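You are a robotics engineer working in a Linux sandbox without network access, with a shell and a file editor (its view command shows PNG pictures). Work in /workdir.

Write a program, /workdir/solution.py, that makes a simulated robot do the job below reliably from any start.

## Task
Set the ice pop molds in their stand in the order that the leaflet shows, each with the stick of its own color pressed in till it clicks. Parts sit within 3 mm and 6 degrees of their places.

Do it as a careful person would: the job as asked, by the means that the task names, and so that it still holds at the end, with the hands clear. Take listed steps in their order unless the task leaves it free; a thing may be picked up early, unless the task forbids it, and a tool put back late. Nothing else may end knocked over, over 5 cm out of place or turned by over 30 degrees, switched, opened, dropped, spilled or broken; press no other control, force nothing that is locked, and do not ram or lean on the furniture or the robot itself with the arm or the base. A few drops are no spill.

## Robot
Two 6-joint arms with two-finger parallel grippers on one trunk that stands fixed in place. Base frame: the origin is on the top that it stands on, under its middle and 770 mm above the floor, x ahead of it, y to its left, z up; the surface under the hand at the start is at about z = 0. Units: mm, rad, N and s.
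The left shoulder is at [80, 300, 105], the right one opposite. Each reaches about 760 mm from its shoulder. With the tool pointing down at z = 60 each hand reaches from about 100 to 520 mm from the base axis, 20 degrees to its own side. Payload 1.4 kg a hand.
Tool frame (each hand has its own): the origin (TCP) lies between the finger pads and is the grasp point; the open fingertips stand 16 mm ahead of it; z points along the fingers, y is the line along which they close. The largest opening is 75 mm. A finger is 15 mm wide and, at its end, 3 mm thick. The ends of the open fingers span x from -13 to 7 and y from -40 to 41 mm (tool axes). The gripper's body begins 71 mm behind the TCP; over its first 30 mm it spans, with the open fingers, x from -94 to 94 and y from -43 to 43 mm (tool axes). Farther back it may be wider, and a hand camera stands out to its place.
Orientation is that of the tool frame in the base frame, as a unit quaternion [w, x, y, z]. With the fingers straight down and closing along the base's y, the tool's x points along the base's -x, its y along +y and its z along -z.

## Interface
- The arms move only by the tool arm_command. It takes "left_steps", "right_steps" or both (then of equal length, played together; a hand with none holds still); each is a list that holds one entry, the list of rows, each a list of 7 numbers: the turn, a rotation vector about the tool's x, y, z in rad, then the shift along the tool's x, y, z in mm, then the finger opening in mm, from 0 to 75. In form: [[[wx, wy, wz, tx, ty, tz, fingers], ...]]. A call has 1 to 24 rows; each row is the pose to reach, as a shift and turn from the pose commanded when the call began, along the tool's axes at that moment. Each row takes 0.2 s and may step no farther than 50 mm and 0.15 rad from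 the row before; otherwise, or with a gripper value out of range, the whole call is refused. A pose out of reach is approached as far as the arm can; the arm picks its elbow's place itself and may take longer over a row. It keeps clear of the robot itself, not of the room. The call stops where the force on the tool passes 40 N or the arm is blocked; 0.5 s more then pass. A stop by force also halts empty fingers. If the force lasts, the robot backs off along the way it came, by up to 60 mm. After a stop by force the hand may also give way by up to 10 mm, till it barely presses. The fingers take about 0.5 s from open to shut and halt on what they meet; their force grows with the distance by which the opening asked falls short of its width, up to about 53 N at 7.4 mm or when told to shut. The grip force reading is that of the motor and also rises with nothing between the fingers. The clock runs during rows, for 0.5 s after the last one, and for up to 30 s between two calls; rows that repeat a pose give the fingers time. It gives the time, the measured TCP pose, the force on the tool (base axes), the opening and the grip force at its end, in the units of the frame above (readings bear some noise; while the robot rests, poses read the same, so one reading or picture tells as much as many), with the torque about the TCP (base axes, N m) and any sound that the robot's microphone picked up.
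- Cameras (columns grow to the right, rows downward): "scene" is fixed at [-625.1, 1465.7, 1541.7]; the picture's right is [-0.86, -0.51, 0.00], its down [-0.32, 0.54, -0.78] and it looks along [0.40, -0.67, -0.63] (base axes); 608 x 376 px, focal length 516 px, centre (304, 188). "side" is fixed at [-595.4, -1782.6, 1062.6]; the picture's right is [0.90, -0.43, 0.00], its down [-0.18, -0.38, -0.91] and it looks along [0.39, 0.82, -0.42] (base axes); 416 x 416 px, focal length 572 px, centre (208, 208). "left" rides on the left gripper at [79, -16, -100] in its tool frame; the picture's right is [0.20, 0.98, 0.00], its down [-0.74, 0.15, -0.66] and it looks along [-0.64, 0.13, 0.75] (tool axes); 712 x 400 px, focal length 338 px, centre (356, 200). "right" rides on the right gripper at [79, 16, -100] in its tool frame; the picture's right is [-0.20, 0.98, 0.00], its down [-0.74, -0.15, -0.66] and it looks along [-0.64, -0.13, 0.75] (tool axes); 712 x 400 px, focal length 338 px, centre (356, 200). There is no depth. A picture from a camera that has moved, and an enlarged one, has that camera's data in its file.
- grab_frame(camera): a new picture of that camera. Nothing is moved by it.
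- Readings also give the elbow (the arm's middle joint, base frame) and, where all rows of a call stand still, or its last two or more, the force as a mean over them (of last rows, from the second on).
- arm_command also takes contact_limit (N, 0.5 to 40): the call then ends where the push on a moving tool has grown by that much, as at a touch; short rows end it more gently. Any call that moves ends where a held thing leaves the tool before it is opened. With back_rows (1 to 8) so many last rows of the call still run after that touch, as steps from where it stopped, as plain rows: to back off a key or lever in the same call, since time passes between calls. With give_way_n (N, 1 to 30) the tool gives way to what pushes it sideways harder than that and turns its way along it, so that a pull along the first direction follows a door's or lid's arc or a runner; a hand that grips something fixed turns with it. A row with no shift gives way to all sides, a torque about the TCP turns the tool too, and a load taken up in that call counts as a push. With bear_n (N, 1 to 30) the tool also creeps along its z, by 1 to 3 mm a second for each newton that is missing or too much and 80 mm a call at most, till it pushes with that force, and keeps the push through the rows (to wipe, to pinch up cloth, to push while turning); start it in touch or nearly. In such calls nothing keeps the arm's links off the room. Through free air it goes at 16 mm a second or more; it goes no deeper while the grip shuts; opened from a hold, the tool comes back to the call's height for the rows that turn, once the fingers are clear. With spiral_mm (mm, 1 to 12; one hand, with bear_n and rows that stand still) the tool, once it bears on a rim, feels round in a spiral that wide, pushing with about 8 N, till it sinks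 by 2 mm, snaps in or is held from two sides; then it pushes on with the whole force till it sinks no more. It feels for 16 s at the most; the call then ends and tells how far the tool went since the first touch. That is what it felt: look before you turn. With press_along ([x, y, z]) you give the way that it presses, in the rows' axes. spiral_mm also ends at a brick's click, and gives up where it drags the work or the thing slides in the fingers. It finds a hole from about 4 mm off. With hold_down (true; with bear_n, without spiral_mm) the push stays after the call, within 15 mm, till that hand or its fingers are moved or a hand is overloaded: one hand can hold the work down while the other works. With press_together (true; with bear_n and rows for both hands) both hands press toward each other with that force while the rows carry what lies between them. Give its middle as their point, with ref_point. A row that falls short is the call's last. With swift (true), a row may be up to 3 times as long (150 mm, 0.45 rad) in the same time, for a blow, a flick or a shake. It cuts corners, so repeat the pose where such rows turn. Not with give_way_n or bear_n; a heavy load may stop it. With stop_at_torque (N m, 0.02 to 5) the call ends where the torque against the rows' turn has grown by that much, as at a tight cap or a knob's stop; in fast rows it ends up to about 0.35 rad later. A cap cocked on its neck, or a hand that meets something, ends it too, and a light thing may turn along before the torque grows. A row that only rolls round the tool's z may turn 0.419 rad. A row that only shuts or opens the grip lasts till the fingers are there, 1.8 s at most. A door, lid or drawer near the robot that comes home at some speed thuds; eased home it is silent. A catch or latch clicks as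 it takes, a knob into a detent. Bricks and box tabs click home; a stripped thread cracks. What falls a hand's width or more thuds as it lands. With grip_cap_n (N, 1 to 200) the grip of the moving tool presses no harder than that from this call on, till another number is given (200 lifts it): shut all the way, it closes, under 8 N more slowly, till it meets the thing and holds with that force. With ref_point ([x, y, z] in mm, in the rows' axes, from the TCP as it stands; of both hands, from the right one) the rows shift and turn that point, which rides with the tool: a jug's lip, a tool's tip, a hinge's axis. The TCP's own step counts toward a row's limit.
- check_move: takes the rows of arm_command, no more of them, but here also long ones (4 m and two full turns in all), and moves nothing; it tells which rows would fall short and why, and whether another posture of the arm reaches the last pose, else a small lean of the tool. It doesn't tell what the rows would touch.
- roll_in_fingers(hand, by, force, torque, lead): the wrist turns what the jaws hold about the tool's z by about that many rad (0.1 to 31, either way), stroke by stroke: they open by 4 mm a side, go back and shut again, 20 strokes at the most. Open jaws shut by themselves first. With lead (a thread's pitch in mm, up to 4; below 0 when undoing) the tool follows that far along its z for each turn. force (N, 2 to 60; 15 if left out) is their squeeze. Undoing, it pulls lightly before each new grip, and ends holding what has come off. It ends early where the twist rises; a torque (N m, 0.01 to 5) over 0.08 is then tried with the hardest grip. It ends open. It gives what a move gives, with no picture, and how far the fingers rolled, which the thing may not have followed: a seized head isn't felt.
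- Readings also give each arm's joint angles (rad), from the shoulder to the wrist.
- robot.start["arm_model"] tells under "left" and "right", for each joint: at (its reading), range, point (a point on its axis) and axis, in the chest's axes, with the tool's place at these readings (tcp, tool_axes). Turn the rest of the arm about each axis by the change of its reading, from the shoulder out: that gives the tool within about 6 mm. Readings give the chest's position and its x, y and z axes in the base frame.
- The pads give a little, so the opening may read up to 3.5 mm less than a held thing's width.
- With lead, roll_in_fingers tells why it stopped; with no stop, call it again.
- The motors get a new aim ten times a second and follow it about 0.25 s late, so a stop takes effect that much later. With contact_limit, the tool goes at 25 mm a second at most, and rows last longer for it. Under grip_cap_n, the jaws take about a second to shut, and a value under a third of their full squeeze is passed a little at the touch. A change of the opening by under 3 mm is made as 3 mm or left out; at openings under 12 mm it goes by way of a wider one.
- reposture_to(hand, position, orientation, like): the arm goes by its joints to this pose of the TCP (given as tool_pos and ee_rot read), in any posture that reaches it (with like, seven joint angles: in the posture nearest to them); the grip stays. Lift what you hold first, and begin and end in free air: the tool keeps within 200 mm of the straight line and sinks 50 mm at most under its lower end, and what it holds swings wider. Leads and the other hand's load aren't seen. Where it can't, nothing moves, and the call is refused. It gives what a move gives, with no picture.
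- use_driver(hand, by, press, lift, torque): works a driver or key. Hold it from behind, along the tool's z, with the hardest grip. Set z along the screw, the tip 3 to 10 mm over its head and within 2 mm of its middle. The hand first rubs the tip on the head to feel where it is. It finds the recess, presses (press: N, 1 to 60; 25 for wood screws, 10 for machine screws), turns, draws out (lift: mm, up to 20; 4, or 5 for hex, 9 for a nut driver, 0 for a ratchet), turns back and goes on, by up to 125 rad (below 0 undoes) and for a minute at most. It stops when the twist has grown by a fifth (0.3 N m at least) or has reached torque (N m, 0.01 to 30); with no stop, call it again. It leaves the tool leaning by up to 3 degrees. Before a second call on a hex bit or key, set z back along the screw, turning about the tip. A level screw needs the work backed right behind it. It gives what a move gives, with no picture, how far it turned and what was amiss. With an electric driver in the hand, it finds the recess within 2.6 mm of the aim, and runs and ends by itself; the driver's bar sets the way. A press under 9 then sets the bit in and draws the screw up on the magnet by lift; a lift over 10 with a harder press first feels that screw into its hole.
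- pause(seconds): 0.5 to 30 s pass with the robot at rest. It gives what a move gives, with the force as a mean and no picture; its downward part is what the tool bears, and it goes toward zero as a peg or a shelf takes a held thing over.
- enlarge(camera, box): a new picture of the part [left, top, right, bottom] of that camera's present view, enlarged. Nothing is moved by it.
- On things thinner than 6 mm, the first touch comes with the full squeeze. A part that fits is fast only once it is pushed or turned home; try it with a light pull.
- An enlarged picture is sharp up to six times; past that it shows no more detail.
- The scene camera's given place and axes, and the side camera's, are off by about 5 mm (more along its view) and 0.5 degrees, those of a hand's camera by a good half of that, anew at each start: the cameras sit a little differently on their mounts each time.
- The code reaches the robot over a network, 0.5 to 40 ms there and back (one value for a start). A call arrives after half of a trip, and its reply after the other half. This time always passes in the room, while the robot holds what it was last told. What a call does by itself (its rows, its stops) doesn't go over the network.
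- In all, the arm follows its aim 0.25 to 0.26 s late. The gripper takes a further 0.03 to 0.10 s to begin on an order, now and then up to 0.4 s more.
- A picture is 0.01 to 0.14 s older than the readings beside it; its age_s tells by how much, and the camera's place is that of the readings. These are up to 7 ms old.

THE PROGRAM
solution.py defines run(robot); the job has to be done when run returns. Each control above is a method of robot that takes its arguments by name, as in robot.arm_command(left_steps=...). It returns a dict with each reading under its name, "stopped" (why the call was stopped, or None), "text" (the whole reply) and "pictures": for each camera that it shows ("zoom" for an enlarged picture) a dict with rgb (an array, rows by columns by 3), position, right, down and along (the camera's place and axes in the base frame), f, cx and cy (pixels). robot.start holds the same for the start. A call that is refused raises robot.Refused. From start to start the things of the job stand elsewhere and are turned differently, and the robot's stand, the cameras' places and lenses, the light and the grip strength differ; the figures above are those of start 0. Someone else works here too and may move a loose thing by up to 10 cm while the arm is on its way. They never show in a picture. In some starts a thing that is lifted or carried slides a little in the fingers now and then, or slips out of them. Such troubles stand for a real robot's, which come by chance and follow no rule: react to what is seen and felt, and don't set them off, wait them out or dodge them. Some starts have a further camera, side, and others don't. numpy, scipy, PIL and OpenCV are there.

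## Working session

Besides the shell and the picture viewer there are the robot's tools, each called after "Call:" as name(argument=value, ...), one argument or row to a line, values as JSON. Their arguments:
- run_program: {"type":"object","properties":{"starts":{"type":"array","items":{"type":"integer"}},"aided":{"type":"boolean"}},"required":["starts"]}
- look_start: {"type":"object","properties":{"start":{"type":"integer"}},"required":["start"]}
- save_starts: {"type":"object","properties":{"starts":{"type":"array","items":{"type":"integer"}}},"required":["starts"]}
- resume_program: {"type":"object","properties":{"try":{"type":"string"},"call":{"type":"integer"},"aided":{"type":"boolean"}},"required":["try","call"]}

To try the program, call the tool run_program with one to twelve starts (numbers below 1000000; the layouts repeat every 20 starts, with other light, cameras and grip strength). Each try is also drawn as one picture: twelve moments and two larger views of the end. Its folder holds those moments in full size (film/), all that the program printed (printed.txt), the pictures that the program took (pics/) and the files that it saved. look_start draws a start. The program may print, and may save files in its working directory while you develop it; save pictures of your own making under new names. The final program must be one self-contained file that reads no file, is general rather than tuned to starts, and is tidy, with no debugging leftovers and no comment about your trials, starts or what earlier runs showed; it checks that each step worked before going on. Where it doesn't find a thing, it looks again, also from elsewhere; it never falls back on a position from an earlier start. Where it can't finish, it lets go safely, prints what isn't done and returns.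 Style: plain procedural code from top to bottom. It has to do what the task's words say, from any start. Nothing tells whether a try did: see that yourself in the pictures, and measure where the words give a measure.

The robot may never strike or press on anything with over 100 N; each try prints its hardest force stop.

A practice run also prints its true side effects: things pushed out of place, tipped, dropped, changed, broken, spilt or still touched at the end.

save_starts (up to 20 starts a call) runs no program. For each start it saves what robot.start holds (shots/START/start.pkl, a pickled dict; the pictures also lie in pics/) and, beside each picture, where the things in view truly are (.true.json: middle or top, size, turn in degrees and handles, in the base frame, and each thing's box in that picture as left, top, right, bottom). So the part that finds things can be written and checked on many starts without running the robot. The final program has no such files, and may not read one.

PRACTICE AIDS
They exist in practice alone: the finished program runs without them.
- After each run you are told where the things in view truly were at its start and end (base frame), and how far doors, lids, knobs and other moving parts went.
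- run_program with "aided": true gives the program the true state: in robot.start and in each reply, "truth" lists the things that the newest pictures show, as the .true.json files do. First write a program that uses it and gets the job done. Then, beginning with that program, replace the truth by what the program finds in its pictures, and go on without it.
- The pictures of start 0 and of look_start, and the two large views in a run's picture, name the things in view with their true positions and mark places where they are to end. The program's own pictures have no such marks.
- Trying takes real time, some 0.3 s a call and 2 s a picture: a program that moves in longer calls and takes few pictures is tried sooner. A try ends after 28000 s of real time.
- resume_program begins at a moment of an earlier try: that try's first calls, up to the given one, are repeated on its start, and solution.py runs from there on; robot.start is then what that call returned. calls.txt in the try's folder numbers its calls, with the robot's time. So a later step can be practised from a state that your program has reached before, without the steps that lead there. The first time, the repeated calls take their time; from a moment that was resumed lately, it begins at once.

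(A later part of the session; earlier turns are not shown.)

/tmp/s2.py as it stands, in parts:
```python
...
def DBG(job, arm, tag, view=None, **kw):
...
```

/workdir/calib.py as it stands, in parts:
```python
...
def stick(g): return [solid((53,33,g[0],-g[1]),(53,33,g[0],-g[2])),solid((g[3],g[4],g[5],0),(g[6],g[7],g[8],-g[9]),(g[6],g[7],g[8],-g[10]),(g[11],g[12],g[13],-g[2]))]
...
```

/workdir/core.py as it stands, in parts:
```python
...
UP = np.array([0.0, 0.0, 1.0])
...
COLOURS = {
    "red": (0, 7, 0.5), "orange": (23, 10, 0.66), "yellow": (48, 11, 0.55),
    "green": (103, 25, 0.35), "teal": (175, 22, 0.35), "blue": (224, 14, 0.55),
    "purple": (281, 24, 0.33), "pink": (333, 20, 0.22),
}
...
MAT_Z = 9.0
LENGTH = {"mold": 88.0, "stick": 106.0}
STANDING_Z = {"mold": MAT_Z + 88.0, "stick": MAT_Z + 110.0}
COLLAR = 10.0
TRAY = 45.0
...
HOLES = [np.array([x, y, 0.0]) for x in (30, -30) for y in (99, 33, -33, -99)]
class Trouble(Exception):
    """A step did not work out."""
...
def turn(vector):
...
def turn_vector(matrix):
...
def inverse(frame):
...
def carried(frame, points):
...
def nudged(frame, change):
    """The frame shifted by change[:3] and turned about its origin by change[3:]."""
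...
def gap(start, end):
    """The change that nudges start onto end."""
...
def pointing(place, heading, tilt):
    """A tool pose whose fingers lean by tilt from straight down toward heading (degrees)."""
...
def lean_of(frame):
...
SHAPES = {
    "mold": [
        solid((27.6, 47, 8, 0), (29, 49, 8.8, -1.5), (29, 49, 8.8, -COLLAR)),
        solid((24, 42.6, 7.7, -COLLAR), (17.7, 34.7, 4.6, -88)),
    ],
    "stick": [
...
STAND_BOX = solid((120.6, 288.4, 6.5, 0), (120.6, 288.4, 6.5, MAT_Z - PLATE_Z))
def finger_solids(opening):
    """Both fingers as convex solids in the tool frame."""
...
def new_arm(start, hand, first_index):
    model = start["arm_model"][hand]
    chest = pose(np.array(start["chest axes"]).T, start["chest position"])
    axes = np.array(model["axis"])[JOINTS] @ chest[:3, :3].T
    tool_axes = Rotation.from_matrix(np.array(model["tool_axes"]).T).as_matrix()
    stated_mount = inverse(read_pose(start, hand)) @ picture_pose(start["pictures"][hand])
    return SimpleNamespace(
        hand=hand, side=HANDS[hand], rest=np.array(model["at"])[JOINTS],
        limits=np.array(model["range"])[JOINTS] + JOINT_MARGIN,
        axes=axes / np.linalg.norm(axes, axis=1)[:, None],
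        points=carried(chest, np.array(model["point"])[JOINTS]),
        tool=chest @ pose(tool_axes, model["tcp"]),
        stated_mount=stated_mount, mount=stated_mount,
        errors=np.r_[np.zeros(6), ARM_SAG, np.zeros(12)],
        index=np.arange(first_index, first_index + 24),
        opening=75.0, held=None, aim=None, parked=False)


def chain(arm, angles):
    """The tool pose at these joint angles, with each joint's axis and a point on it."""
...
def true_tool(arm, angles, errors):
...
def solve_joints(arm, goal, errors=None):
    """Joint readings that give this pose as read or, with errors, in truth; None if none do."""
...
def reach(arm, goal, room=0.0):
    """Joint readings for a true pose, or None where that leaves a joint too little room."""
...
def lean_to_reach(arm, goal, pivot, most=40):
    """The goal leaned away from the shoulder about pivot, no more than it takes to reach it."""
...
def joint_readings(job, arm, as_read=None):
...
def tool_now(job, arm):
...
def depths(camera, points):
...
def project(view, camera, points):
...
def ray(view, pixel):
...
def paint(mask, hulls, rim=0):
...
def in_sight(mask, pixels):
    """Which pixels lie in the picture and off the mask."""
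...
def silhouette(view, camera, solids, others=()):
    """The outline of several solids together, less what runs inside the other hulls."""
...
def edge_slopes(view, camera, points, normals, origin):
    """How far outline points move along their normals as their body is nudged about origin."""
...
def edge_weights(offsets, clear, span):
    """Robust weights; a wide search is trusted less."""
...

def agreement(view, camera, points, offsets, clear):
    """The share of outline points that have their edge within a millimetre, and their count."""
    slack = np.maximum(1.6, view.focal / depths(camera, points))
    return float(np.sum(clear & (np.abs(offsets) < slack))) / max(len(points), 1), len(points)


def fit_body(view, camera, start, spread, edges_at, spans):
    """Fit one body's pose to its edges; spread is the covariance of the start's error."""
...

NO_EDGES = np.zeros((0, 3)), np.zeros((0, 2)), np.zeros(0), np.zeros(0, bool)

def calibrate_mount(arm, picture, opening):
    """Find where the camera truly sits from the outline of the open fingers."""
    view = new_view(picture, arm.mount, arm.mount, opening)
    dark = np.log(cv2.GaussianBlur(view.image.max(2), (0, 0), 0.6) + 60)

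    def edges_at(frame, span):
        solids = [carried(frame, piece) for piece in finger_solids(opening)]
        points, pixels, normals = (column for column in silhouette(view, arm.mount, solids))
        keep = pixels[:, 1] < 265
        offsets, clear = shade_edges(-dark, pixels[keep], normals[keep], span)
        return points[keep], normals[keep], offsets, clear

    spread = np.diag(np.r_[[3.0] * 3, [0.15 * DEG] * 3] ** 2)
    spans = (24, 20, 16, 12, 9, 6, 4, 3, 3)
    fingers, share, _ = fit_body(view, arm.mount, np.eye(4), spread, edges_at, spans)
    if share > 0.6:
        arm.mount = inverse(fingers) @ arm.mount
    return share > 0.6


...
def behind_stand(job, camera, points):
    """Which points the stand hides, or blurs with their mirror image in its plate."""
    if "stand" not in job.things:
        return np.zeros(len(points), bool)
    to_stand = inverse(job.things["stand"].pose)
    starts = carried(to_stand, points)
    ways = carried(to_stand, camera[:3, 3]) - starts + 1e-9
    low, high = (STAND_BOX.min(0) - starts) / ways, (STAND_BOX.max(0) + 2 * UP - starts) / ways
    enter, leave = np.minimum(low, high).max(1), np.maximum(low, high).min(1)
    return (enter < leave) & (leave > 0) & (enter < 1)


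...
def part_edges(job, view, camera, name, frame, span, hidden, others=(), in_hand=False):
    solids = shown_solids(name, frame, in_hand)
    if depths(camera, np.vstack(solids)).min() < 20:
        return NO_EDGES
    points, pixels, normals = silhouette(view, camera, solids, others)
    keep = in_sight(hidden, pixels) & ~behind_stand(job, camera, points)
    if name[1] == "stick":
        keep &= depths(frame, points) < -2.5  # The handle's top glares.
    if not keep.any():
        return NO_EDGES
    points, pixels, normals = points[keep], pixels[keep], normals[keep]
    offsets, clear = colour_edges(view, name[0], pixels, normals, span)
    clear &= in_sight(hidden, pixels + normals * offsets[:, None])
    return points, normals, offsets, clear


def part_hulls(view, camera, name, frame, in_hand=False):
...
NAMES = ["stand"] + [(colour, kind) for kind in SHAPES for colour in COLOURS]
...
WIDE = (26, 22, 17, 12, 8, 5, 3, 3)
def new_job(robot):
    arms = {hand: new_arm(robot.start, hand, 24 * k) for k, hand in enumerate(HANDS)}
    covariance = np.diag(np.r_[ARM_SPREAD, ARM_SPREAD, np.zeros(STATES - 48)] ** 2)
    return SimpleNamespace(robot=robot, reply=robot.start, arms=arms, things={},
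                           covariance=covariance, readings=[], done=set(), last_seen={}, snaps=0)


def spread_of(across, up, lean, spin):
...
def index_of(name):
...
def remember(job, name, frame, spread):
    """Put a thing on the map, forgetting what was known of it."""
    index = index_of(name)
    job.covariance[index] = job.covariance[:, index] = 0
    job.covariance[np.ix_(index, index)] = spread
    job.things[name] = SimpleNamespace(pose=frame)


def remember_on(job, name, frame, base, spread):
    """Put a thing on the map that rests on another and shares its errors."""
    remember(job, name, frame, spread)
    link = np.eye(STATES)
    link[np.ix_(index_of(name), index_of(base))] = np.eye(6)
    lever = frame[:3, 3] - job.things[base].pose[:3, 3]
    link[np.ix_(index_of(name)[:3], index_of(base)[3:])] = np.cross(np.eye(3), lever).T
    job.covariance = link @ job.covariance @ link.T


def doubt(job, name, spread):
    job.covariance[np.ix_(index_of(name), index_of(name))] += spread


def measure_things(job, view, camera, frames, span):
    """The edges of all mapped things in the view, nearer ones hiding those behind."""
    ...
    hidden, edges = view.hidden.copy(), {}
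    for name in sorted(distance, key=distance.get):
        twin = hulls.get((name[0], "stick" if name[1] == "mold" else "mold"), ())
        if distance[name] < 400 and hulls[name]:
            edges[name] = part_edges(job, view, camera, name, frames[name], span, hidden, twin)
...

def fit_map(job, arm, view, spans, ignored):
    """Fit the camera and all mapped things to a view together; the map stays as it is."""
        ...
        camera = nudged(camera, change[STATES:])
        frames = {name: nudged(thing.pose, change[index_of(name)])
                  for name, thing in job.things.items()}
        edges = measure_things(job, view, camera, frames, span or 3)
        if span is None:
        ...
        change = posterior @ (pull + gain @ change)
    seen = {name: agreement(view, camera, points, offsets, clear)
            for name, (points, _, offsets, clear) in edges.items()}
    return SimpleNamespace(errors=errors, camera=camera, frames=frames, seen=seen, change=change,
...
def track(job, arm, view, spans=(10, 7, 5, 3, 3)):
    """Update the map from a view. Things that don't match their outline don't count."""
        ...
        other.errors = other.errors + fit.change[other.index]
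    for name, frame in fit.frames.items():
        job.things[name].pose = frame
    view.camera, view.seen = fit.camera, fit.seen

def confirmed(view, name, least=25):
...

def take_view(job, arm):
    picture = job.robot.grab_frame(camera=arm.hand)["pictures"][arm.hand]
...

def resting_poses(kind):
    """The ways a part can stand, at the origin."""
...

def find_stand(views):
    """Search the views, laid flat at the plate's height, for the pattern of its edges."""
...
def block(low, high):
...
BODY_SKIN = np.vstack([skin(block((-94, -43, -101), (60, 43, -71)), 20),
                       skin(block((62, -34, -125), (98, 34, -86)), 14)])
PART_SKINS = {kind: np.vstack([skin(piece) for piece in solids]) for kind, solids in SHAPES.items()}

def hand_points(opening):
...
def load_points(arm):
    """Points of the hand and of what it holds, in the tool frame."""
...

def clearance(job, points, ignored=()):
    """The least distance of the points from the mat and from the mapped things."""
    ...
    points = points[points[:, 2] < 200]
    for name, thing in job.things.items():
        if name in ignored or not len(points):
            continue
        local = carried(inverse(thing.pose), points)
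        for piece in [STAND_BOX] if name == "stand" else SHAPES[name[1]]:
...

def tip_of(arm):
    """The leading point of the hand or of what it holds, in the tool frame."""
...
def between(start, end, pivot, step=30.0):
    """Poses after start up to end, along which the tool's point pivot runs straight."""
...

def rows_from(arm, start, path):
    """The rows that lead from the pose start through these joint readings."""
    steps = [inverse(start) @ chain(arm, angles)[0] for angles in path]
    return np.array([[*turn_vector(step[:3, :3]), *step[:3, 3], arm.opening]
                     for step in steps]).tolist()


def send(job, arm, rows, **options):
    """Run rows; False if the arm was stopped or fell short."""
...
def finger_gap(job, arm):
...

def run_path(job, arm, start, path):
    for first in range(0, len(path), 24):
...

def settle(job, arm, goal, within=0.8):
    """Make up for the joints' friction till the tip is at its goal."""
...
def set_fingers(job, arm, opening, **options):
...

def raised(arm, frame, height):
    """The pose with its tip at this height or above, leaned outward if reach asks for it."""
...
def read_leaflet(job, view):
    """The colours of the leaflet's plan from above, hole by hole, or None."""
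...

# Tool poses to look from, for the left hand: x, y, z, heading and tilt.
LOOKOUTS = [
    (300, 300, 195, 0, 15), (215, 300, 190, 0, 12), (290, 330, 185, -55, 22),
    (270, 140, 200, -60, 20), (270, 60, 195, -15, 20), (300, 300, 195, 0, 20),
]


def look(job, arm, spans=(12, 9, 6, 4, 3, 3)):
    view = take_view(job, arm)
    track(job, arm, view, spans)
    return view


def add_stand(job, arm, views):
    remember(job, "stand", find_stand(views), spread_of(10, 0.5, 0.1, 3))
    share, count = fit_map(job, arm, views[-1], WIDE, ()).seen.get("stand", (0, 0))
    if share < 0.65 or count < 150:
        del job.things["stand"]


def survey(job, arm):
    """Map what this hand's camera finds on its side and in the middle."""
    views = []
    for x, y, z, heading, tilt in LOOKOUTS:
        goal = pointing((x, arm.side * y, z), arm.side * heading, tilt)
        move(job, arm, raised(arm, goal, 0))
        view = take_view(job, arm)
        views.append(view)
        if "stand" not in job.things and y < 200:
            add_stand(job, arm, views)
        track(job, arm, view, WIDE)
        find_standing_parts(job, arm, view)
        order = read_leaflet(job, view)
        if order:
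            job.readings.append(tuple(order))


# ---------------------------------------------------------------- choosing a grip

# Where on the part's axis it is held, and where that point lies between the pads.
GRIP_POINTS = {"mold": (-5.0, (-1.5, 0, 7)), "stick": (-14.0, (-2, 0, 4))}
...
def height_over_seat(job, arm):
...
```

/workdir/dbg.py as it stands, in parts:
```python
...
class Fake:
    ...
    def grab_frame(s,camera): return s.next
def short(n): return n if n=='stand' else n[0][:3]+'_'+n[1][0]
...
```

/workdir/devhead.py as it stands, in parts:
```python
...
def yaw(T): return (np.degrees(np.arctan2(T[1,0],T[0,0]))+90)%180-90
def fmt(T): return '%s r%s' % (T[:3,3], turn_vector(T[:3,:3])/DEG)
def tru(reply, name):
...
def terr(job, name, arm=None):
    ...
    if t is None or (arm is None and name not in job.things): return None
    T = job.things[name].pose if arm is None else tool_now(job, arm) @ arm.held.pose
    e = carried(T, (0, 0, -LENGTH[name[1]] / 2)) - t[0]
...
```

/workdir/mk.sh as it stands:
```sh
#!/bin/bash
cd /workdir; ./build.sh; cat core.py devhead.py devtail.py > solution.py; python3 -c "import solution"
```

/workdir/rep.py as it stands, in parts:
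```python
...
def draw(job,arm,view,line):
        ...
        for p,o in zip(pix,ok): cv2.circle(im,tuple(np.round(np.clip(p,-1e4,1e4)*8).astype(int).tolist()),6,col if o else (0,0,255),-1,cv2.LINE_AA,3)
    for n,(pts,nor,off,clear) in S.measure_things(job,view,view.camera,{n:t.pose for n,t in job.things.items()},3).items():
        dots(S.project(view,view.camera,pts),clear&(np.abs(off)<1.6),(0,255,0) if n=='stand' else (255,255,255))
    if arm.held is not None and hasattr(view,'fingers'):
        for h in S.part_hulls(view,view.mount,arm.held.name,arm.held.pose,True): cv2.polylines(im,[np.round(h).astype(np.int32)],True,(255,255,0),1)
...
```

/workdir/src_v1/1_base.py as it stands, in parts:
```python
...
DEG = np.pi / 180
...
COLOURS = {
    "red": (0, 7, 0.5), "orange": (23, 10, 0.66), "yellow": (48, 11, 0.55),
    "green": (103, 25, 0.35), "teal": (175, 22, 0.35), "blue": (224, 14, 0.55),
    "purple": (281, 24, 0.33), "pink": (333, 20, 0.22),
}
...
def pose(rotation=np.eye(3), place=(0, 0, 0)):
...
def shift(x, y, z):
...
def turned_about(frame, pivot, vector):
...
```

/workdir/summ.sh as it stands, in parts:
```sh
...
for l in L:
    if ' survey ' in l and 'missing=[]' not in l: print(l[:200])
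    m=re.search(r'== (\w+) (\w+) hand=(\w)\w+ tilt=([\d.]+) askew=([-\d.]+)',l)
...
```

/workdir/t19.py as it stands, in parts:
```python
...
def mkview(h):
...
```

```bash
cd /workdir && sed -i 's/"red": (0, 7, 0.5), "orange": (23, 10, 0.66), "yellow": (48, 11, 0.55),/"red": (0, 7, 0.35), "orange": (23, 10, 0.64), "yellow": (48, 11, 0.4),/; s/"green": (103, 25, 0.35), "teal": (175, 22, 0.35), "blue": (224, 14, 0.55),/"green": (108, 28, 0.2), "teal": (176, 22, 0.22), "blue": (223, 14, 0.4),/; s/"purple": (281, 24, 0.33), "pink": (333, 20, 0.22),/"purple": (277, 26, 0.2), "pink": (332, 20, 0.2),/' src/1_base.py && ./mk.sh && cat > t23.py <<'EOF'
from t19 import *
np.set_printoptions(precision=2)
rows=[];st=[]
rng=np.random.default_rng(0)
for h in H:
    if h['tag']!='held': continue
    job,arm,view=mkview(h); held=arm.held
    if height_over_seat(job,arm)<40: continue
    alone, mold = SimpleNamespace(things={}), (held.name[0], "mold")
    twin = part_hulls(view, view.camera, mold, job.things[mold].pose) if mold in job.things else ()
    def edges_at(frame, span): return part_edges(alone, view, view.mount, held.name, frame, span, view.fingers, twin, True)
    a=held.pose[:3,2]
    def sp(v,spin):
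        s=np.diag(np.array(v)**2); s[3:,3:]+=np.outer(a,a)*(spin*DEG)**2; return s
    T=sp([.4,.5,.4,.3*DEG,.4*DEG,.3*DEG],0.5); W=sp([3,.7,3,DEG,5*DEG,DEG],4)
    row=[held.name[1]=='stick',fit_body(view,view.mount,held.pose,W,edges_at,WIDE[2:])[1]]
    piv=np.array([0,0,5.])
    for p in (held.pose, shift(*(a*3))@held.pose, shift(*(-a*3))@held.pose, shift(3,0,0)@held.pose, shift(-3,0,0)@held.pose, turned_about(held.pose,piv,(0,4*DEG,0)), turned_about(held.pose,piv,(0,-4*DEG,0)), turned_about(held.pose,piv,a*6*DEG)):
        row.append(fit_body(view,view.mount,p,T,edges_at,(4,3,3))[1])
    rows.append(row)
    track(job,arm,view); st.append((*view.seen.get('stand',(0,0)),*view.seen.get(mold,(-1,-1)),held.name[1]=='stick'))
rows=np.array(rows); st=np.array(st)
for k in (0,1):
    r=rows[rows[:,0]==k]; print('wide',np.percentile(r[:,1],[0,10,50]))
    print(np.percentile(r[:,1:2]-r[:,2:],[0,10,50,90,100],axis=0))
    print(np.percentile(st[st[:,4]==k],[0,10,50],axis=0))
ch=[]
for h in H:
    if h['tag'] in('check','seated'):
        job,arm,view=mkview(h); track(job,arm,view); ch+= [(NAMES.index(n),s,c) for n,(s,c) in view.seen.items()]
ch=np.array(ch)
for i,n in enumerate(NAMES):
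    r=ch[(ch[:,0]==i)&(ch[:,2]>=40)]; print(n,len(r),np.percentile(r[:,1],[0,2,10,50]))
EOF
python3 t23.py; python3 t19.py | grep False_
```

```text
wide [0.94 0.97 0.99]
[[-0.02 -0.01 -0.01  0.02 -0.02  0.19  0.17 -0.  ]
 [-0.01  0.   -0.    0.03 -0.    0.21  0.2   0.02]
 [ 0.    0.25  0.31  0.25  0.03  0.26  0.25  0.06]
 [ 0.02  0.38  0.43  0.53  0.41  0.36  0.32  0.1 ]
 [ 0.34  0.47  0.48  0.73  0.73  0.56  0.75  0.37]]
[[  0.57  70.    -1.    -1.     0.  ]
 [  0.85  85.    -1.    -1.     0.  ]
 [  0.95 184.5   -1.    -1.     0.  ]]
wide [0.86 0.91 0.94]
[[-0.04  0.08 -0.01  0.03  0.09  0.02  0.02 -0.01]
 [-0.01  0.24  0.02  0.07  0.23  0.05  0.07  0.04]
 [ 0.01  0.41  0.14  0.36  0.44  0.13  0.17  0.11]
 [ 0.07  0.47  0.35  0.43  0.54  0.17  0.29  0.16]
 [ 0.18  0.54  0.42  0.44  0.6   0.19  0.37  0.25]]
[[ 0.    0.   -1.   -1.    1.  ]
 [ 0.13 12.   -1.   -1.    1.  ]
 [ 0.77 46.   -1.   -1.    1.  ]]
stand 126 [0.11 0.44 0.67 0.92]
('red', 'mold') 35 [0.69 0.71 0.73 0.9 ]
('orange', 'mold') 35 [0.52 0.58 0.69 0.85]
('yellow', 'mold') 26 [0.78 0.79 0.85 0.94]
('green', 'mold') 28 [0.8  0.8  0.85 0.96]
('teal', 'mold') 60 [0.74 0.81 0.91 0.97]
('blue', 'mold') 71 [0.61 0.71 0.79 0.93]
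('purple', 'mold') 53 [0.83 0.84 0.9  0.99]
('pink', 'mold') 47 [0.73 0.74 0.78 0.92]
('red', 'stick') 29 [0.78 0.79 0.8  0.88]
('orange', 'stick') 41 [0.34 0.61 0.71 0.8 ]
('yellow', 'stick') 45 [0.67 0.69 0.74 0.83]
('green', 'stick') 44 [0.72 0.77 0.83 0.9 ]
('teal', 'stick') 35 [0.72 0.74 0.78 0.87]
('blue', 'stick') 49 [0.72 0.73 0.77 0.89]
('purple', 'stick') 78 [0.68 0.71 0.78 0.89]
('pink', 'stick') 34 [0.7  0.73 0.77 0.85]
(np.False_, 'none', '025_start2') 6 [-1.3  0.9  0.1  0.3] [0.5 0.5 0.4 1. ]
(np.False_, 'none', '026_start0') 7 [ 0.7 -0.2 -0.9  0.5] [0.5 0.8 0.8 0.5]
(np.False_, 'none', '026_start1') 8 [-0.3 -0.  -1.3  0. ] [0.6 0.8 0.2 0.7]
(np.False_, 'none', '026_start3') 8 [-0.3 -0.4 -1.   0.3] [0.4 0.8 0.8 1. ]
(np.False_, 'none', '026_start4') 6 [-0.2  1.5 -1.1 -0.3] [0.7 1.2 0.6 0.4]
(np.False_, 'old', '025_start2') 6 [-1.3  0.8 -0.4  0.1] [1.5 0.3 1.  0.7]
(np.False_, 'old', '026_start0') 7 [ 2.  -0.3 -2.6  0.4] [0.4 0.5 0.5 0.4]
(np.False_, 'old', '026_start1') 8 [ 0.6 -0.2 -2.2  0. ] [1.  0.9 0.5 0.6]
(np.False_, 'old', '026_start3') 8 [ 1.3 -0.4 -2.2  0.2] [0.9 0.7 0.9 0.9]
(np.False_, 'old', '026_start4') 6 [ 1.8  1.1 -2.2 -0.8] [0.6 0.6 0.3 0.3]
(np.False_, 'tight', '025_start2') 6 [-1.6  0.8 -0.3  0.3] [0.5 0.4 0.5 0.9]
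(np.False_, 'tight', '026_start0') 7 [ 0.7 -0.3 -1.7  0.5] [0.4 0.5 0.5 0.5]
(np.False_, 'tight', '026_start1') 8 [-0.1 -0.2 -1.7  0.1] [0.7 0.8 0.2 0.7]
(np.False_, 'tight', '026_start3') 8 [ 0.1 -0.5 -1.4  0.3] [0.6 0.6 0.7 1. ]
(np.False_, 'tight', '026_start4') 6 [ 0.5  1.1 -1.3 -0.5] [0.9 0.7 0.4 0.3]
(np.False_, 'wide', '025_start2') 6 [-1.2  0.8 -0.4 -0. ] [1.6 0.3 1.  0.6]
(np.False_, 'wide', '026_start0') 7 [ 2.1 -0.3 -2.6  0.5] [0.4 0.5 0.5 0.5]
(np.False_, 'wide', '026_start1') 8 [ 0.6 -0.2 -2.2 -0.1] [1.  0.9 0.5 0.7]
(np.False_, 'wide', '026_start3') 8 [ 1.2 -0.4 -2.2 -0. ] [0.8 0.7 0.9 0.8]
(np.False_, 'wide', '026_start4') 6 [ 1.8  1.1 -2.1 -1.4] [0.8 0.6 0.3 0.3]
```

```bash
cd /workdir && rm -rf src_v2 && cp -r src src_v2 && python3 - <<'EOF'
def sub(p,pairs):
    s=open(p).read()
    for a,b in pairs:
        assert s.count(a)==1,(p,a,s.count(a))
        s=s.replace(a,b)
    open(p,'w').write(s)
def cut(p,a,b,new):
    s=open(p).read(); i=s.index(a); j=s.index(b,i) if b else len(s)
    open(p,'w').write(s[:i]+new+s[j:])

# ---- seeing
cut('src/3_see.py','def agreement(','NO_EDGES =','''def agreeing(view, camera, points, offsets, clear):
    """Which outline points have their edge within a millimetre."""
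    return clear & (np.abs(offsets) < np.maximum(1.6, view.focal / depths(camera, points)))


def fit_body(views, start, spread, edges_in, spans):
    """Fit one body's pose to its edges; spread is the covariance of the start's error."""
    change = np.zeros(6)
    for span in spans:
        frame, gain, pull, agreed = nudged(start, change), np.zeros((6, 6)), np.zeros(6), []
        for view in views:
            points, normals, offsets, clear = edges_in(view, frame, span)
            agreed += list(agreeing(view, view.camera, points, offsets, clear))
            slopes = edge_slopes(view, view.camera, points, normals, frame[:3, 3])
            weighted = slopes.T * edge_weights(offsets, clear, span)
            gain, pull = gain + weighted @ slopes, pull + weighted @ offsets
        change = np.linalg.solve(np.eye(6) + spread @ gain, spread @ (pull + gain @ change))
    return sum(agreed) / max(len(agreed), 20 * len(views)), nudged(start, change)


''')
sub('src/3_see.py',[
('''    def edges_at(frame, span):
        solids = [carried(frame, piece) for piece in finger_solids(opening)]
        points, pixels, normals = (column for column in silhouette(view, arm.mount, solids))
''','''    def edges_in(view, frame, span):
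        solids = [carried(frame, piece) for piece in finger_solids(opening)]
        points, pixels, normals = silhouette(view, view.camera, solids)
'''),
('fingers, share, _ = fit_body(view, arm.mount, np.eye(4), spread, edges_at, spans)','share, fingers = fit_body([view], np.eye(4), spread, edges_in, spans)'),
('''    keep = in_sight(hidden, pixels) & ~behind_stand(job, camera, points)
    if name[1] == "stick":
        keep &= depths(frame, points) < -2.5  # The handle's top glares.
''','''    keep = in_sight(hidden, pixels)
    if not in_hand:
        keep &= ~behind_stand(job, camera, points)
    if name[1] == "stick":
        keep &= depths(frame, points) < -2.5  # The handle's top glares.
'''),
])

# ---- map
sub('src/4_map.py',[
('''    return SimpleNamespace(robot=robot, reply=robot.start, arms=arms, things={},
                           covariance=covariance, readings=[], done=set(), last_seen={}, snaps=0)
''','''    return SimpleNamespace(
        robot=robot, reply=robot.start, arms=arms, covariance=covariance, things={}, rails=[],
        last_seen={}, readings=[], order=None, done=set(), snaps=0)
'''),
('''    job.things[name] = SimpleNamespace(pose=frame)
''','''    job.things[name] = frame
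'''),
('job.things[base].pose[:3, 3]','job.things[base][:3, 3]'),
('''def doubt(job, name, spread):
    job.covariance[np.ix_(index_of(name), index_of(name))] += spread
''','''def forget(job, name):
    job.last_seen[name] = job.things.pop(name)[:3, 3]


def twin_of(name):
    return name[0], "stick" if name[1] == "mold" else "mold"
'''),
('''        twin = hulls.get((name[0], "stick" if name[1] == "mold" else "mold"), ())
''','''        twin = hulls.get(twin_of(name), ())
'''),
('''        frames = {name: nudged(thing.pose, change[index_of(name)])
                  for name, thing in job.things.items()}
''','''        frames = {name: nudged(frame, change[index_of(name)]) for name, frame in job.things.items()}
'''),
('''    seen = {name: agreement(view, camera, points, offsets, clear)
''','''    seen = {name: (agreeing(view, camera, points, offsets, clear).mean(), len(points))
'''),
('''    for name, frame in fit.frames.items():
        job.things[name].pose = frame
''','''    job.things = fit.frames
'''),
])
sub('src/3_see.py',[('inverse(job.things["stand"].pose)','inverse(job.things["stand"])')])
cut('src/4_map.py','def resting_poses','def find_stand(','''MIDDLE = np.array([0.0, 0.0, -35.0])
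SCALE = 3  # Shapes are matched in pictures this many times smaller.


def shrunk(image):
    return cv2.blur(image.astype(np.float32), (SCALE, SCALE))[::SCALE, ::SCALE]


def colour_patches(job, view, name):
    """Patches of a part's colour that its twin doesn't explain, and where it could show at all."""
    covered, twin = view.hidden.copy(), twin_of(name)
    if twin in job.things:
        paint(covered, part_hulls(view, view.camera, twin, job.things[twin]), 3)
    other_colours = sum(view.maps[colour] for colour in COLOURS if colour != name[0]) > 0.5
    free = ((view.maps[name[0]] > 0.5) & (covered == 0)).astype(np.uint8)
    count, labels, stats, middles = cv2.connectedComponentsWithStats(
        cv2.morphologyEx(free, cv2.MORPH_CLOSE, np.ones((7, 7))))
    areas = stats[:, cv2.CC_STAT_AREA]
    patches = [(shrunk(labels == label), middles[label])
               for label in 1 + np.argsort(-areas[1:])[:3] if areas[label] > 300]
    return patches, shrunk((covered == 0) * (1 - 0.7 * other_colours))


def slide_outline(view, name, frame, patch, visible, slack=10):
    """Slide a part's outline over a patch; gives the best overlap and its middle's pixel then."""
    hulls = part_hulls(view, view.camera, name, frame)
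    pixel = project(view, view.camera, carried(frame, MIDDLE))
    if len(hulls) < 2 or np.ptp(np.vstack(hulls), axis=0).max() > 600:
        return 0.0, pixel
    corner = np.floor(np.vstack(hulls).min(0) / SCALE).astype(int)
    size = np.ceil(np.vstack(hulls).max(0) / SCALE).astype(int) - corner + 1
    stencil = paint(np.zeros(size[::-1], np.uint8), [hull / SCALE - corner for hull in hulls])
    window = np.float32([[1, 0, slack - corner[0]], [0, 1, slack - corner[1]]])
    covered, shown = (
        cv2.matchTemplate(cv2.warpAffine(image, window, tuple(size + 2 * slack)),
                          stencil.astype(np.float32), cv2.TM_CCORR) for image in (patch, visible))
    overlap = covered / (shown + patch.sum() - covered + 0.1 * (stencil.sum() - shown) + 1)
    row, column = np.unravel_index(np.argmax(overlap), overlap.shape)
    return overlap[row, column], pixel + SCALE * (np.array([column, row]) - slack)


def point_at_height(view, pixel, height):
    way = ray(view, pixel)
    distance = np.clip((height - view.camera[2, 3]) / min(way[2], -1e-3), 40, 700)
    return view.camera[:3, 3] + distance * way


def standing_pose(job, view, name):
    """The pose in which a standing part best covers a patch of its colour, or None."""
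    patches, visible = colour_patches(job, view, name)
    height, best = STANDING_Z[name[1]], (0.55, None)
    for patch, middle in patches:
        for spin in np.arange(-90, 90, 30) * DEG:
            overlap, pixel = 1.0, middle
            for _ in range(3):
                place = point_at_height(view, pixel, height + MIDDLE[2])
                frame = pose(turn(spin * UP), (*place[:2], height))
                if overlap < 0.3 or np.linalg.norm(place - view.camera[:3, 3]) > 380:
                    break
                overlap, pixel = slide_outline(view, name, frame, patch, visible)
            else:
                best = max(best, (overlap, frame), key=lambda match: match[0])
    return best[1]


def update_parts(job, arm, view):
    """Map the parts that stand elsewhere than known, drop those that are gone; True if any."""
    held = arm.held and arm.held.name
    doubted = [name for name in NAMES[1:]
               if name not in job.done and name != held and not confirmed(view, name, 8)]
    gone = [name for name in doubted if missed(view, name)]
    trial = SimpleNamespace(things=dict(job.things), covariance=job.covariance.copy())
    found, spans = {}, (14, 12, 10, 8, 6, 4, 3)
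    for name in doubted:
        frame = standing_pose(job, view, name)
        if frame is not None:
            found[name] = frame, spread_of(20, 0.3, 0.1 if name[1] == "mold" else 1, 15)
            remember(trial, name, *found[name])
    seen = fit_map(trial, arm, view, spans, ()).seen if found else {}
    added = [name for name in found if name in seen and seen[name][0] > 0.65 and seen[name][1] > 25]
    for name in gone:
        forget(job, name)
    for name in added:
        remember(job, name, *found[name])
    if added:
        track(job, arm, view, (*spans, 3))
    return bool(added or gone)


def meeting_point(views, pixels):
    """Where the rays through these pixels come closest to each other."""
    ways = [ray(view, pixel) for view, pixel in zip(views, pixels)]
    flats = [np.eye(3) - np.outer(way, way) / (way @ way) for way in ways]
    places = [flat @ view.camera[:3, 3] for flat, view in zip(flats, views)]
    return np.linalg.solve(sum(flats) + 1e-9 * np.eye(3), sum(places))


def all_attitudes():
    for lean in np.arange(0, 181, 22.5) * DEG:
        for heading in np.linspace(0, 2 * np.pi, max(1, round(16 * np.sin(lean))), endpoint=False):
            for spin in np.arange(0, 180, 30) * DEG:
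                yield turn(heading * UP) @ turn([0, lean, 0]) @ turn(spin * UP)


def free_pose(job, views, name, spot):
    """The pose of a part that lies near spot in any attitude, from several views, or None."""
    used, masks, pixels = [], [], []
    for view in views:
        patches, visible = colour_patches(job, view, name)
        patches = [(patch, pixel) for patch, pixel in patches if np.linalg.norm(
            np.cross(ray(view, pixel), spot - view.camera[:3, 3])) < 80]
        if patches:
            used.append(view)
            masks.append((sum(patch for patch, _ in patches), visible))
            pixels.append(patches[0][1])
    if len(used) < 2:
        return None

    def matched(rotation, middle):
        frame = pose(rotation, middle - rotation @ MIDDLE)
        overlaps, slid = zip(*(slide_outline(view, name, frame, *mask)
                               for view, mask in zip(used, masks)))
        return np.mean(overlaps), rotation, meeting_point(used, slid)

    def edges_in(view, frame, span):
        return part_edges(job, view, view.camera, name, frame, span, view.blocked)

    middle = meeting_point(used, pixels)
    matches = [matched(rotation, middle) for rotation in all_attitudes()]
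    matches = [matched(*match[1:]) for match in sorted(matches, key=lambda match: -match[0])[:40]]
    for view in used:
        view.blocked = view.hidden.copy()
        for other, frame in job.things.items():
            if other != "stand" and (other == twin_of(name) or depths(
                    view.camera, carried(frame, MIDDLE)) < depths(view.camera, middle) + 10):
                paint(view.blocked, part_hulls(view, view.camera, other, frame), 2)
    fitted = []
    for _, rotation, middle in sorted(matches, key=lambda match: -match[0])[:10]:
        share, frame = fit_body(used, pose(rotation, middle - rotation @ MIDDLE),
                                spread_of(8, 8, 12, 12), edges_in, (12, 12, 9, 9, 6, 6, 4, 3, 3))
        overlap = np.mean([slide_outline(view, name, frame, *mask, 0)[0]
                           for view, mask in zip(used, masks)])
        fitted.append((share, overlap, frame))
    share, overlap, frame = max(fitted, key=lambda fit: fit[0] + fit[1])
    DBG(job, None, 'free', share=share, overlap=overlap, views=len(used), pose=fmt(frame), mid=carried(frame, (0, 0, -LENGTH[name[1]] / 2)), lean=lean_of(frame), truth=tru(job.reply, name))
    return frame if share > 0.55 and overlap > 0.5 else None


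''')
sub('src/4_map.py',[('''def take_view(job, arm):''','''def missed(view, name):
    """Whether a thing should show well in the view, and doesn't."""
    share, count = view.seen.get(name, (0, 0))
    return count >= 50 and share < 0.25


def take_view(job, arm):''')])

# ---- moving
cut('src/5_move.py','def clearance(','def tip_of','''def clearance(job, points, ignored=None):
    """The least distance of the points from the mat, the sticks' rails and the mapped things."""
    least = points[:, 2].min() - MAT_Z
    points = points[points[:, 2] < 200]
    obstacles = [(frame, [RAIL]) for frame in job.rails]
    obstacles += [(frame, [STAND_BOX] if name == "stand" else SHAPES[name[1]])
                  for name, frame in job.things.items() if name != ignored]
    for frame, solids in obstacles if len(points) else ():
        local = carried(inverse(frame), points)
        for piece in solids:
            outside = np.maximum(np.maximum(piece.min(0) - local, local - piece.max(0)), 0)
            least = min(least, np.sqrt((outside ** 2).sum(1).min()))
    return least


''')
sub('src/5_move.py',[('''PART_SKINS =''','''RAIL = block((-15, -40, MAT_Z - STANDING_Z["stick"]), (15, 40, -73))  # Under a standing stick.
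PART_SKINS =''')])
cut('src/5_move.py','def rows_from','def send(','''def rows_from(arm, start, path):
    """The rows that lead from the joint readings start through those of the path."""
    steps = [inverse(chain(arm, start)[0]) @ chain(arm, angles)[0] for angles in path]
    return np.array([[*turn_vector(step[:3, :3]), *step[:3, 3], arm.opening]
                     for step in steps]).tolist()


''')
cut('src/5_move.py','def run_path','def settle(','''def run_path(job, arm, path, start=None):
    """Go through joint readings; False if the arm was stopped or fell short.

    Without a start the rows count from the arm as it is read, which makes up for its lag.
    """
    steps = [joint_readings(job, arm) if start is None else start]
    for angles in path:
        way = gap(chain(arm, steps[-1])[0], chain(arm, angles)[0])
        count = int(max(np.linalg.norm(way[:3]) / 40, np.linalg.norm(way[3:]) / 0.12)) + 1
        steps += list(np.linspace(steps[-1], angles, count + 1)[1:])
    for first in range(0, len(steps) - 1, 24):
        piece = steps[first + 1:first + 25]
        if not send(job, arm, rows_from(arm, steps[first], piece)):
            return False
        arm.aim = piece[-1]
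    return True


def straight_path(arm, poses, step):
    """Joint readings along straight lines through true poses."""
    if any(frame is None for frame in poses):
        raise Trouble("a pose is out of reach")
    path = [solve_joints(arm, frame, arm.errors) for start, end in zip(poses, poses[1:])
            for frame in between(start, end, tip_of(arm), step)]
    if any(angles is None for angles in path):
        raise Trouble("a pose is out of reach")
    return path


def move(job, arm, *goals, step=30.0):
    return run_path(job, arm, straight_path(arm, [tool_now(job, arm), *goals], step))


def relax(job, arm):
    """Take the arm's aim back to where it stands, so that it pushes on nothing."""
    if arm.aim is not None:
        run_path(job, arm, np.linspace(arm.aim, joint_readings(job, arm), 3)[1:], arm.aim)


''')
cut('src/5_move.py','def raised(',None,'''def raised(arm, frame, height=0):
    """The pose with its tip at this height or above, leaned outward if reach asks for it."""
    frame = shift(0, 0, max(0, height - carried(frame, tip_of(arm))[2])) @ frame
    return lean_to_reach(arm, frame, carried(frame, tip_of(arm)))


def backed(frame, distance):
    """The pose moved level toward the camera's side, from where it shows what lay under it."""
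    way = frame[:3, 0] * [1, 1, 0]
    return shift(*(distance * way / np.linalg.norm(way))) @ frame


def way_across(arm, start, end):
    """Joint readings along a straight line or, where that leaves a joint's range, by the joints."""
    path = [reach(arm, frame, -0.04) for frame in [start] + between(start, end, tip_of(arm), 15)]
    if any(angles is None for angles in path):
        return list(np.linspace(path[0], path[-1], 31))
    return path


def travel(job, arm, goal):
    """Go up, across and down to the goal, high enough to clear all things."""
    if goal is None:
        raise Trouble("a pose is out of reach")
    start, points = tool_now(job, arm), load_points(arm)
    tips = np.array([carried(frame, tip_of(arm)) for frame in (start, goal)])
    lowest = max(tips[:, 2].min(), 110 if np.ptp(tips[:, :2], axis=0).max() > 60 else 0)
    for height in np.arange(lowest, max(lowest, 200) + 1, 10):
        up, down = (raised(arm, frame, height) for frame in (start, goal))
        if up is None or down is None:
            break
        across = way_across(arm, up, down)
        tools = [true_tool(arm, angles, arm.errors) for angles in across]
        if all(clearance(job, carried(tool, points)) > 12 for tool in tools):
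            path = (straight_path(arm, [start, up], 25) + across[2:-1:2] + across[-1:]
                    + straight_path(arm, [down, goal], 25))
            if not run_path(job, arm, path):
                raise Trouble("the hand was stopped on its way")
            return
    raise Trouble("there is no free way")


def robot_agrees(job, arm, *goals):
    """Ask the robot whether its arm can take these poses without meeting its own body."""
    path = [None if goal is None else reach(arm, goal, -0.04) for goal in goals]
    if any(angles is None for angles in path):
        return False
    rows = rows_from(arm, joint_readings(job, arm), path)
    try:
        return "fall short" not in job.robot.check_move(**{arm.hand + "_steps": [rows]})["text"]
    except job.robot.Refused:
        return False


def park(job, arm):
    if not arm.parked:
        travel(job, arm, raised(arm, pointing((290, arm.side * 320, 195), 0, 20)))
        arm.parked = True


def take_turn(job, arm):
    """Clear the middle for this arm."""
    for other in job.arms.values():
        if other is not arm:
            park(job, other)


def nearest_arms(job, place):
    return sorted(job.arms.values(), key=lambda arm: np.linalg.norm(arm.points[0] - place))
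''')

# ---- survey
sub('src/6_survey.py',[('''    for name, thing in job.things.items():
        if name != "stand":
            paint(covered, part_hulls(view, view.camera, name, thing.pose), 2)
''','''    for name, frame in job.things.items():
        if name != "stand":
            paint(covered, part_hulls(view, view.camera, name, frame), 2)
''')])
cut('src/6_survey.py','# Tool poses to look from',None,'''# Tool poses to look from, for the left hand: x, y, z, heading and tilt.
LOOKOUTS = [(300, 300, 195, 0, 15), (215, 300, 190, 0, 12), (270, 380, 190, -10, 18),
            (290, 330, 185, -55, 22), (270, 140, 200, -60, 20), (270, 60, 195, -15, 20)]
# Further ones, for what may have fallen beside the others.
BYWAYS = [(230, 190, 195, -75, 20), (250, 30, 200, -80, 28), (220, 220, 190, 60, 15),
          (330, 370, 190, 55, 18), (370, 200, 195, 0, 20)]
WORK_AREA = np.array([(110, -560), (490, 560)])


def look(job, arm, spans=(12, 9, 6, 4, 3, 3)):
    view = take_view(job, arm)
    track(job, arm, view, spans)
    return view


def lookout(arm, x, y, z, heading, tilt):
    return raised(arm, pointing((x, arm.side * y, z), arm.side * heading, tilt))


def add_stand(job, arm, views):
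    """Map the stand, and with it the parts that are seated in it."""
    remember(job, "stand", find_stand(views), spread_of(10, 0.5, 0.1, 3))
    share, count = fit_map(job, arm, views[-1], WIDE, ()).seen.get("stand", (0, 0))
    if share < 0.6 or count < 100:
        del job.things["stand"]
        return
    track(job, arm, views[-1], WIDE)
    for name in NAMES[1:]:
        if name in job.done:
            remember_seated(job, name)


def survey(job, arm, lookouts):
    """Map what this hand's camera finds on its side and in the middle, and read the leaflet."""
    views = []
    for place in lookouts:
        travel(job, arm, lookout(arm, *place))
        views.append(take_view(job, arm))
        if "stand" not in job.things and place[1] < 200:
            add_stand(job, arm, views)
        track(job, arm, views[-1], WIDE)
        update_parts(job, arm, views[-1])
        order = read_leaflet(job, views[-1])
        if order:
            job.readings.append(tuple(order))
        DBG(job, arm, 'survey', view=views[-1], n=len(job.things))


def views_of(job, arm, spot):
    """Look at a spot from up to three sides."""
    outward = spot - arm.points[0]
    views = []
    for aside in (-45, 45, 0, -85, 85):
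        heading = np.arctan2(outward[1], outward[0]) / DEG + aside
        goal = raised(arm, backed(pointing((*spot[:2], 190), heading, 12), 70))
        if len(views) < 3 and robot_agrees(job, arm, goal):
            travel(job, arm, goal)
            views.append(look(job, arm))
            update_parts(job, arm, views[-1])
            DBG(job, arm, 'close', view=views[-1], spot=spot)
    return views


def examine(job, name, spot):
    """Find a part near a spot, however it lies."""
    arm = nearest_arms(job, spot)[0]
    take_turn(job, arm)
    views = views_of(job, arm, spot)
    frame = None if name in job.things else free_pose(job, views, name, spot)
    if frame is not None:
        remember(job, name, frame, spread_of(1.5, 1.5, 2, 2))
    return views


def sightings(job, view, name):
    """Spots in the work area where a patch of the part's colour shows."""
    spots = [point_at_height(view, pixel, 50) for _, pixel in colour_patches(job, view, name)[0]]
    return [spot for spot in spots if (np.clip(spot[:2], *WORK_AREA) == spot[:2]).all()]


def search(job, name):
    """Look for a part where it was last seen, then everywhere."""
    tried = [job.last_seen[name]] if name in job.last_seen else []
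    views = examine(job, name, tried[0]) if tried else []
    arms = nearest_arms(job, job.last_seen.get(name, np.zeros(3)))
    stops = [(arm, place) for arm in arms for place in LOOKOUTS + BYWAYS]
    while name not in job.things:
        spots = [spot for view in views for spot in sightings(job, view, name)
                 if all(np.linalg.norm((spot - other)[:2]) > 45 for other in tried)]
        if spots and len(tried) < 12:
            tried.append(spots[0])
            examine(job, name, spots[0])
        elif stops:
            arm, place = stops.pop(0)
            if robot_agrees(job, arm, lookout(arm, *place)):
                take_turn(job, arm)
                travel(job, arm, lookout(arm, *place))
                views = [look(job, arm)]
                update_parts(job, arm, views[0])
                DBG(job, arm, 'search', view=views[0], truth=tru(job.reply, name))
        else:
            raise Trouble("it can't be found")


def search_stand(job, arm):
    for name in ["stand", *job.done]:
        job.things.pop(name, None)
    for lookouts in (LOOKOUTS[3:], BYWAYS[:2] + LOOKOUTS[::-1]):
        if "stand" not in job.things:
            survey(job, arm, lookouts)
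    if "stand" not in job.things:
        raise Trouble("the stand can't be found")
''')
EOF
cat > src/7_handle.py <<'EOF'
# ---------------------------------------------------------------- choosing a grip

# Where on the part's axis it is held, and where that point lies between the pads.
GRIP_POINTS = {"mold": (-5.0, (-1.5, 0, 7)), "stick": (-14.0, (-2, 0, 4))}
MOUTH = {"mold": COLLAR, "stick": TRAY}
# Turns of the fingers against the part's wide side, and how much less each is liked.
ASKEW = {"mold": {0: 0, 90: 30}, "stick": {0: 0, 15: 7, -15: 7, 25: 13, -25: 13, 90: 40}}
TILTS = [*np.arange(10, 45, 2.5), *range(45, 116, 5), *range(-115, 10, 10)]
HALF_TURN = np.diag([-1.0, -1.0, 1.0, 1.0])


def seat_of(job, name):
    """Where a part belongs."""
    seat = job.things["stand"] @ shift(*(HOLES[job.order.index(name[0])] + COLLAR * UP))
    if name[1] == "stick":
        mold = job.things.get(twin_of(name), seat)
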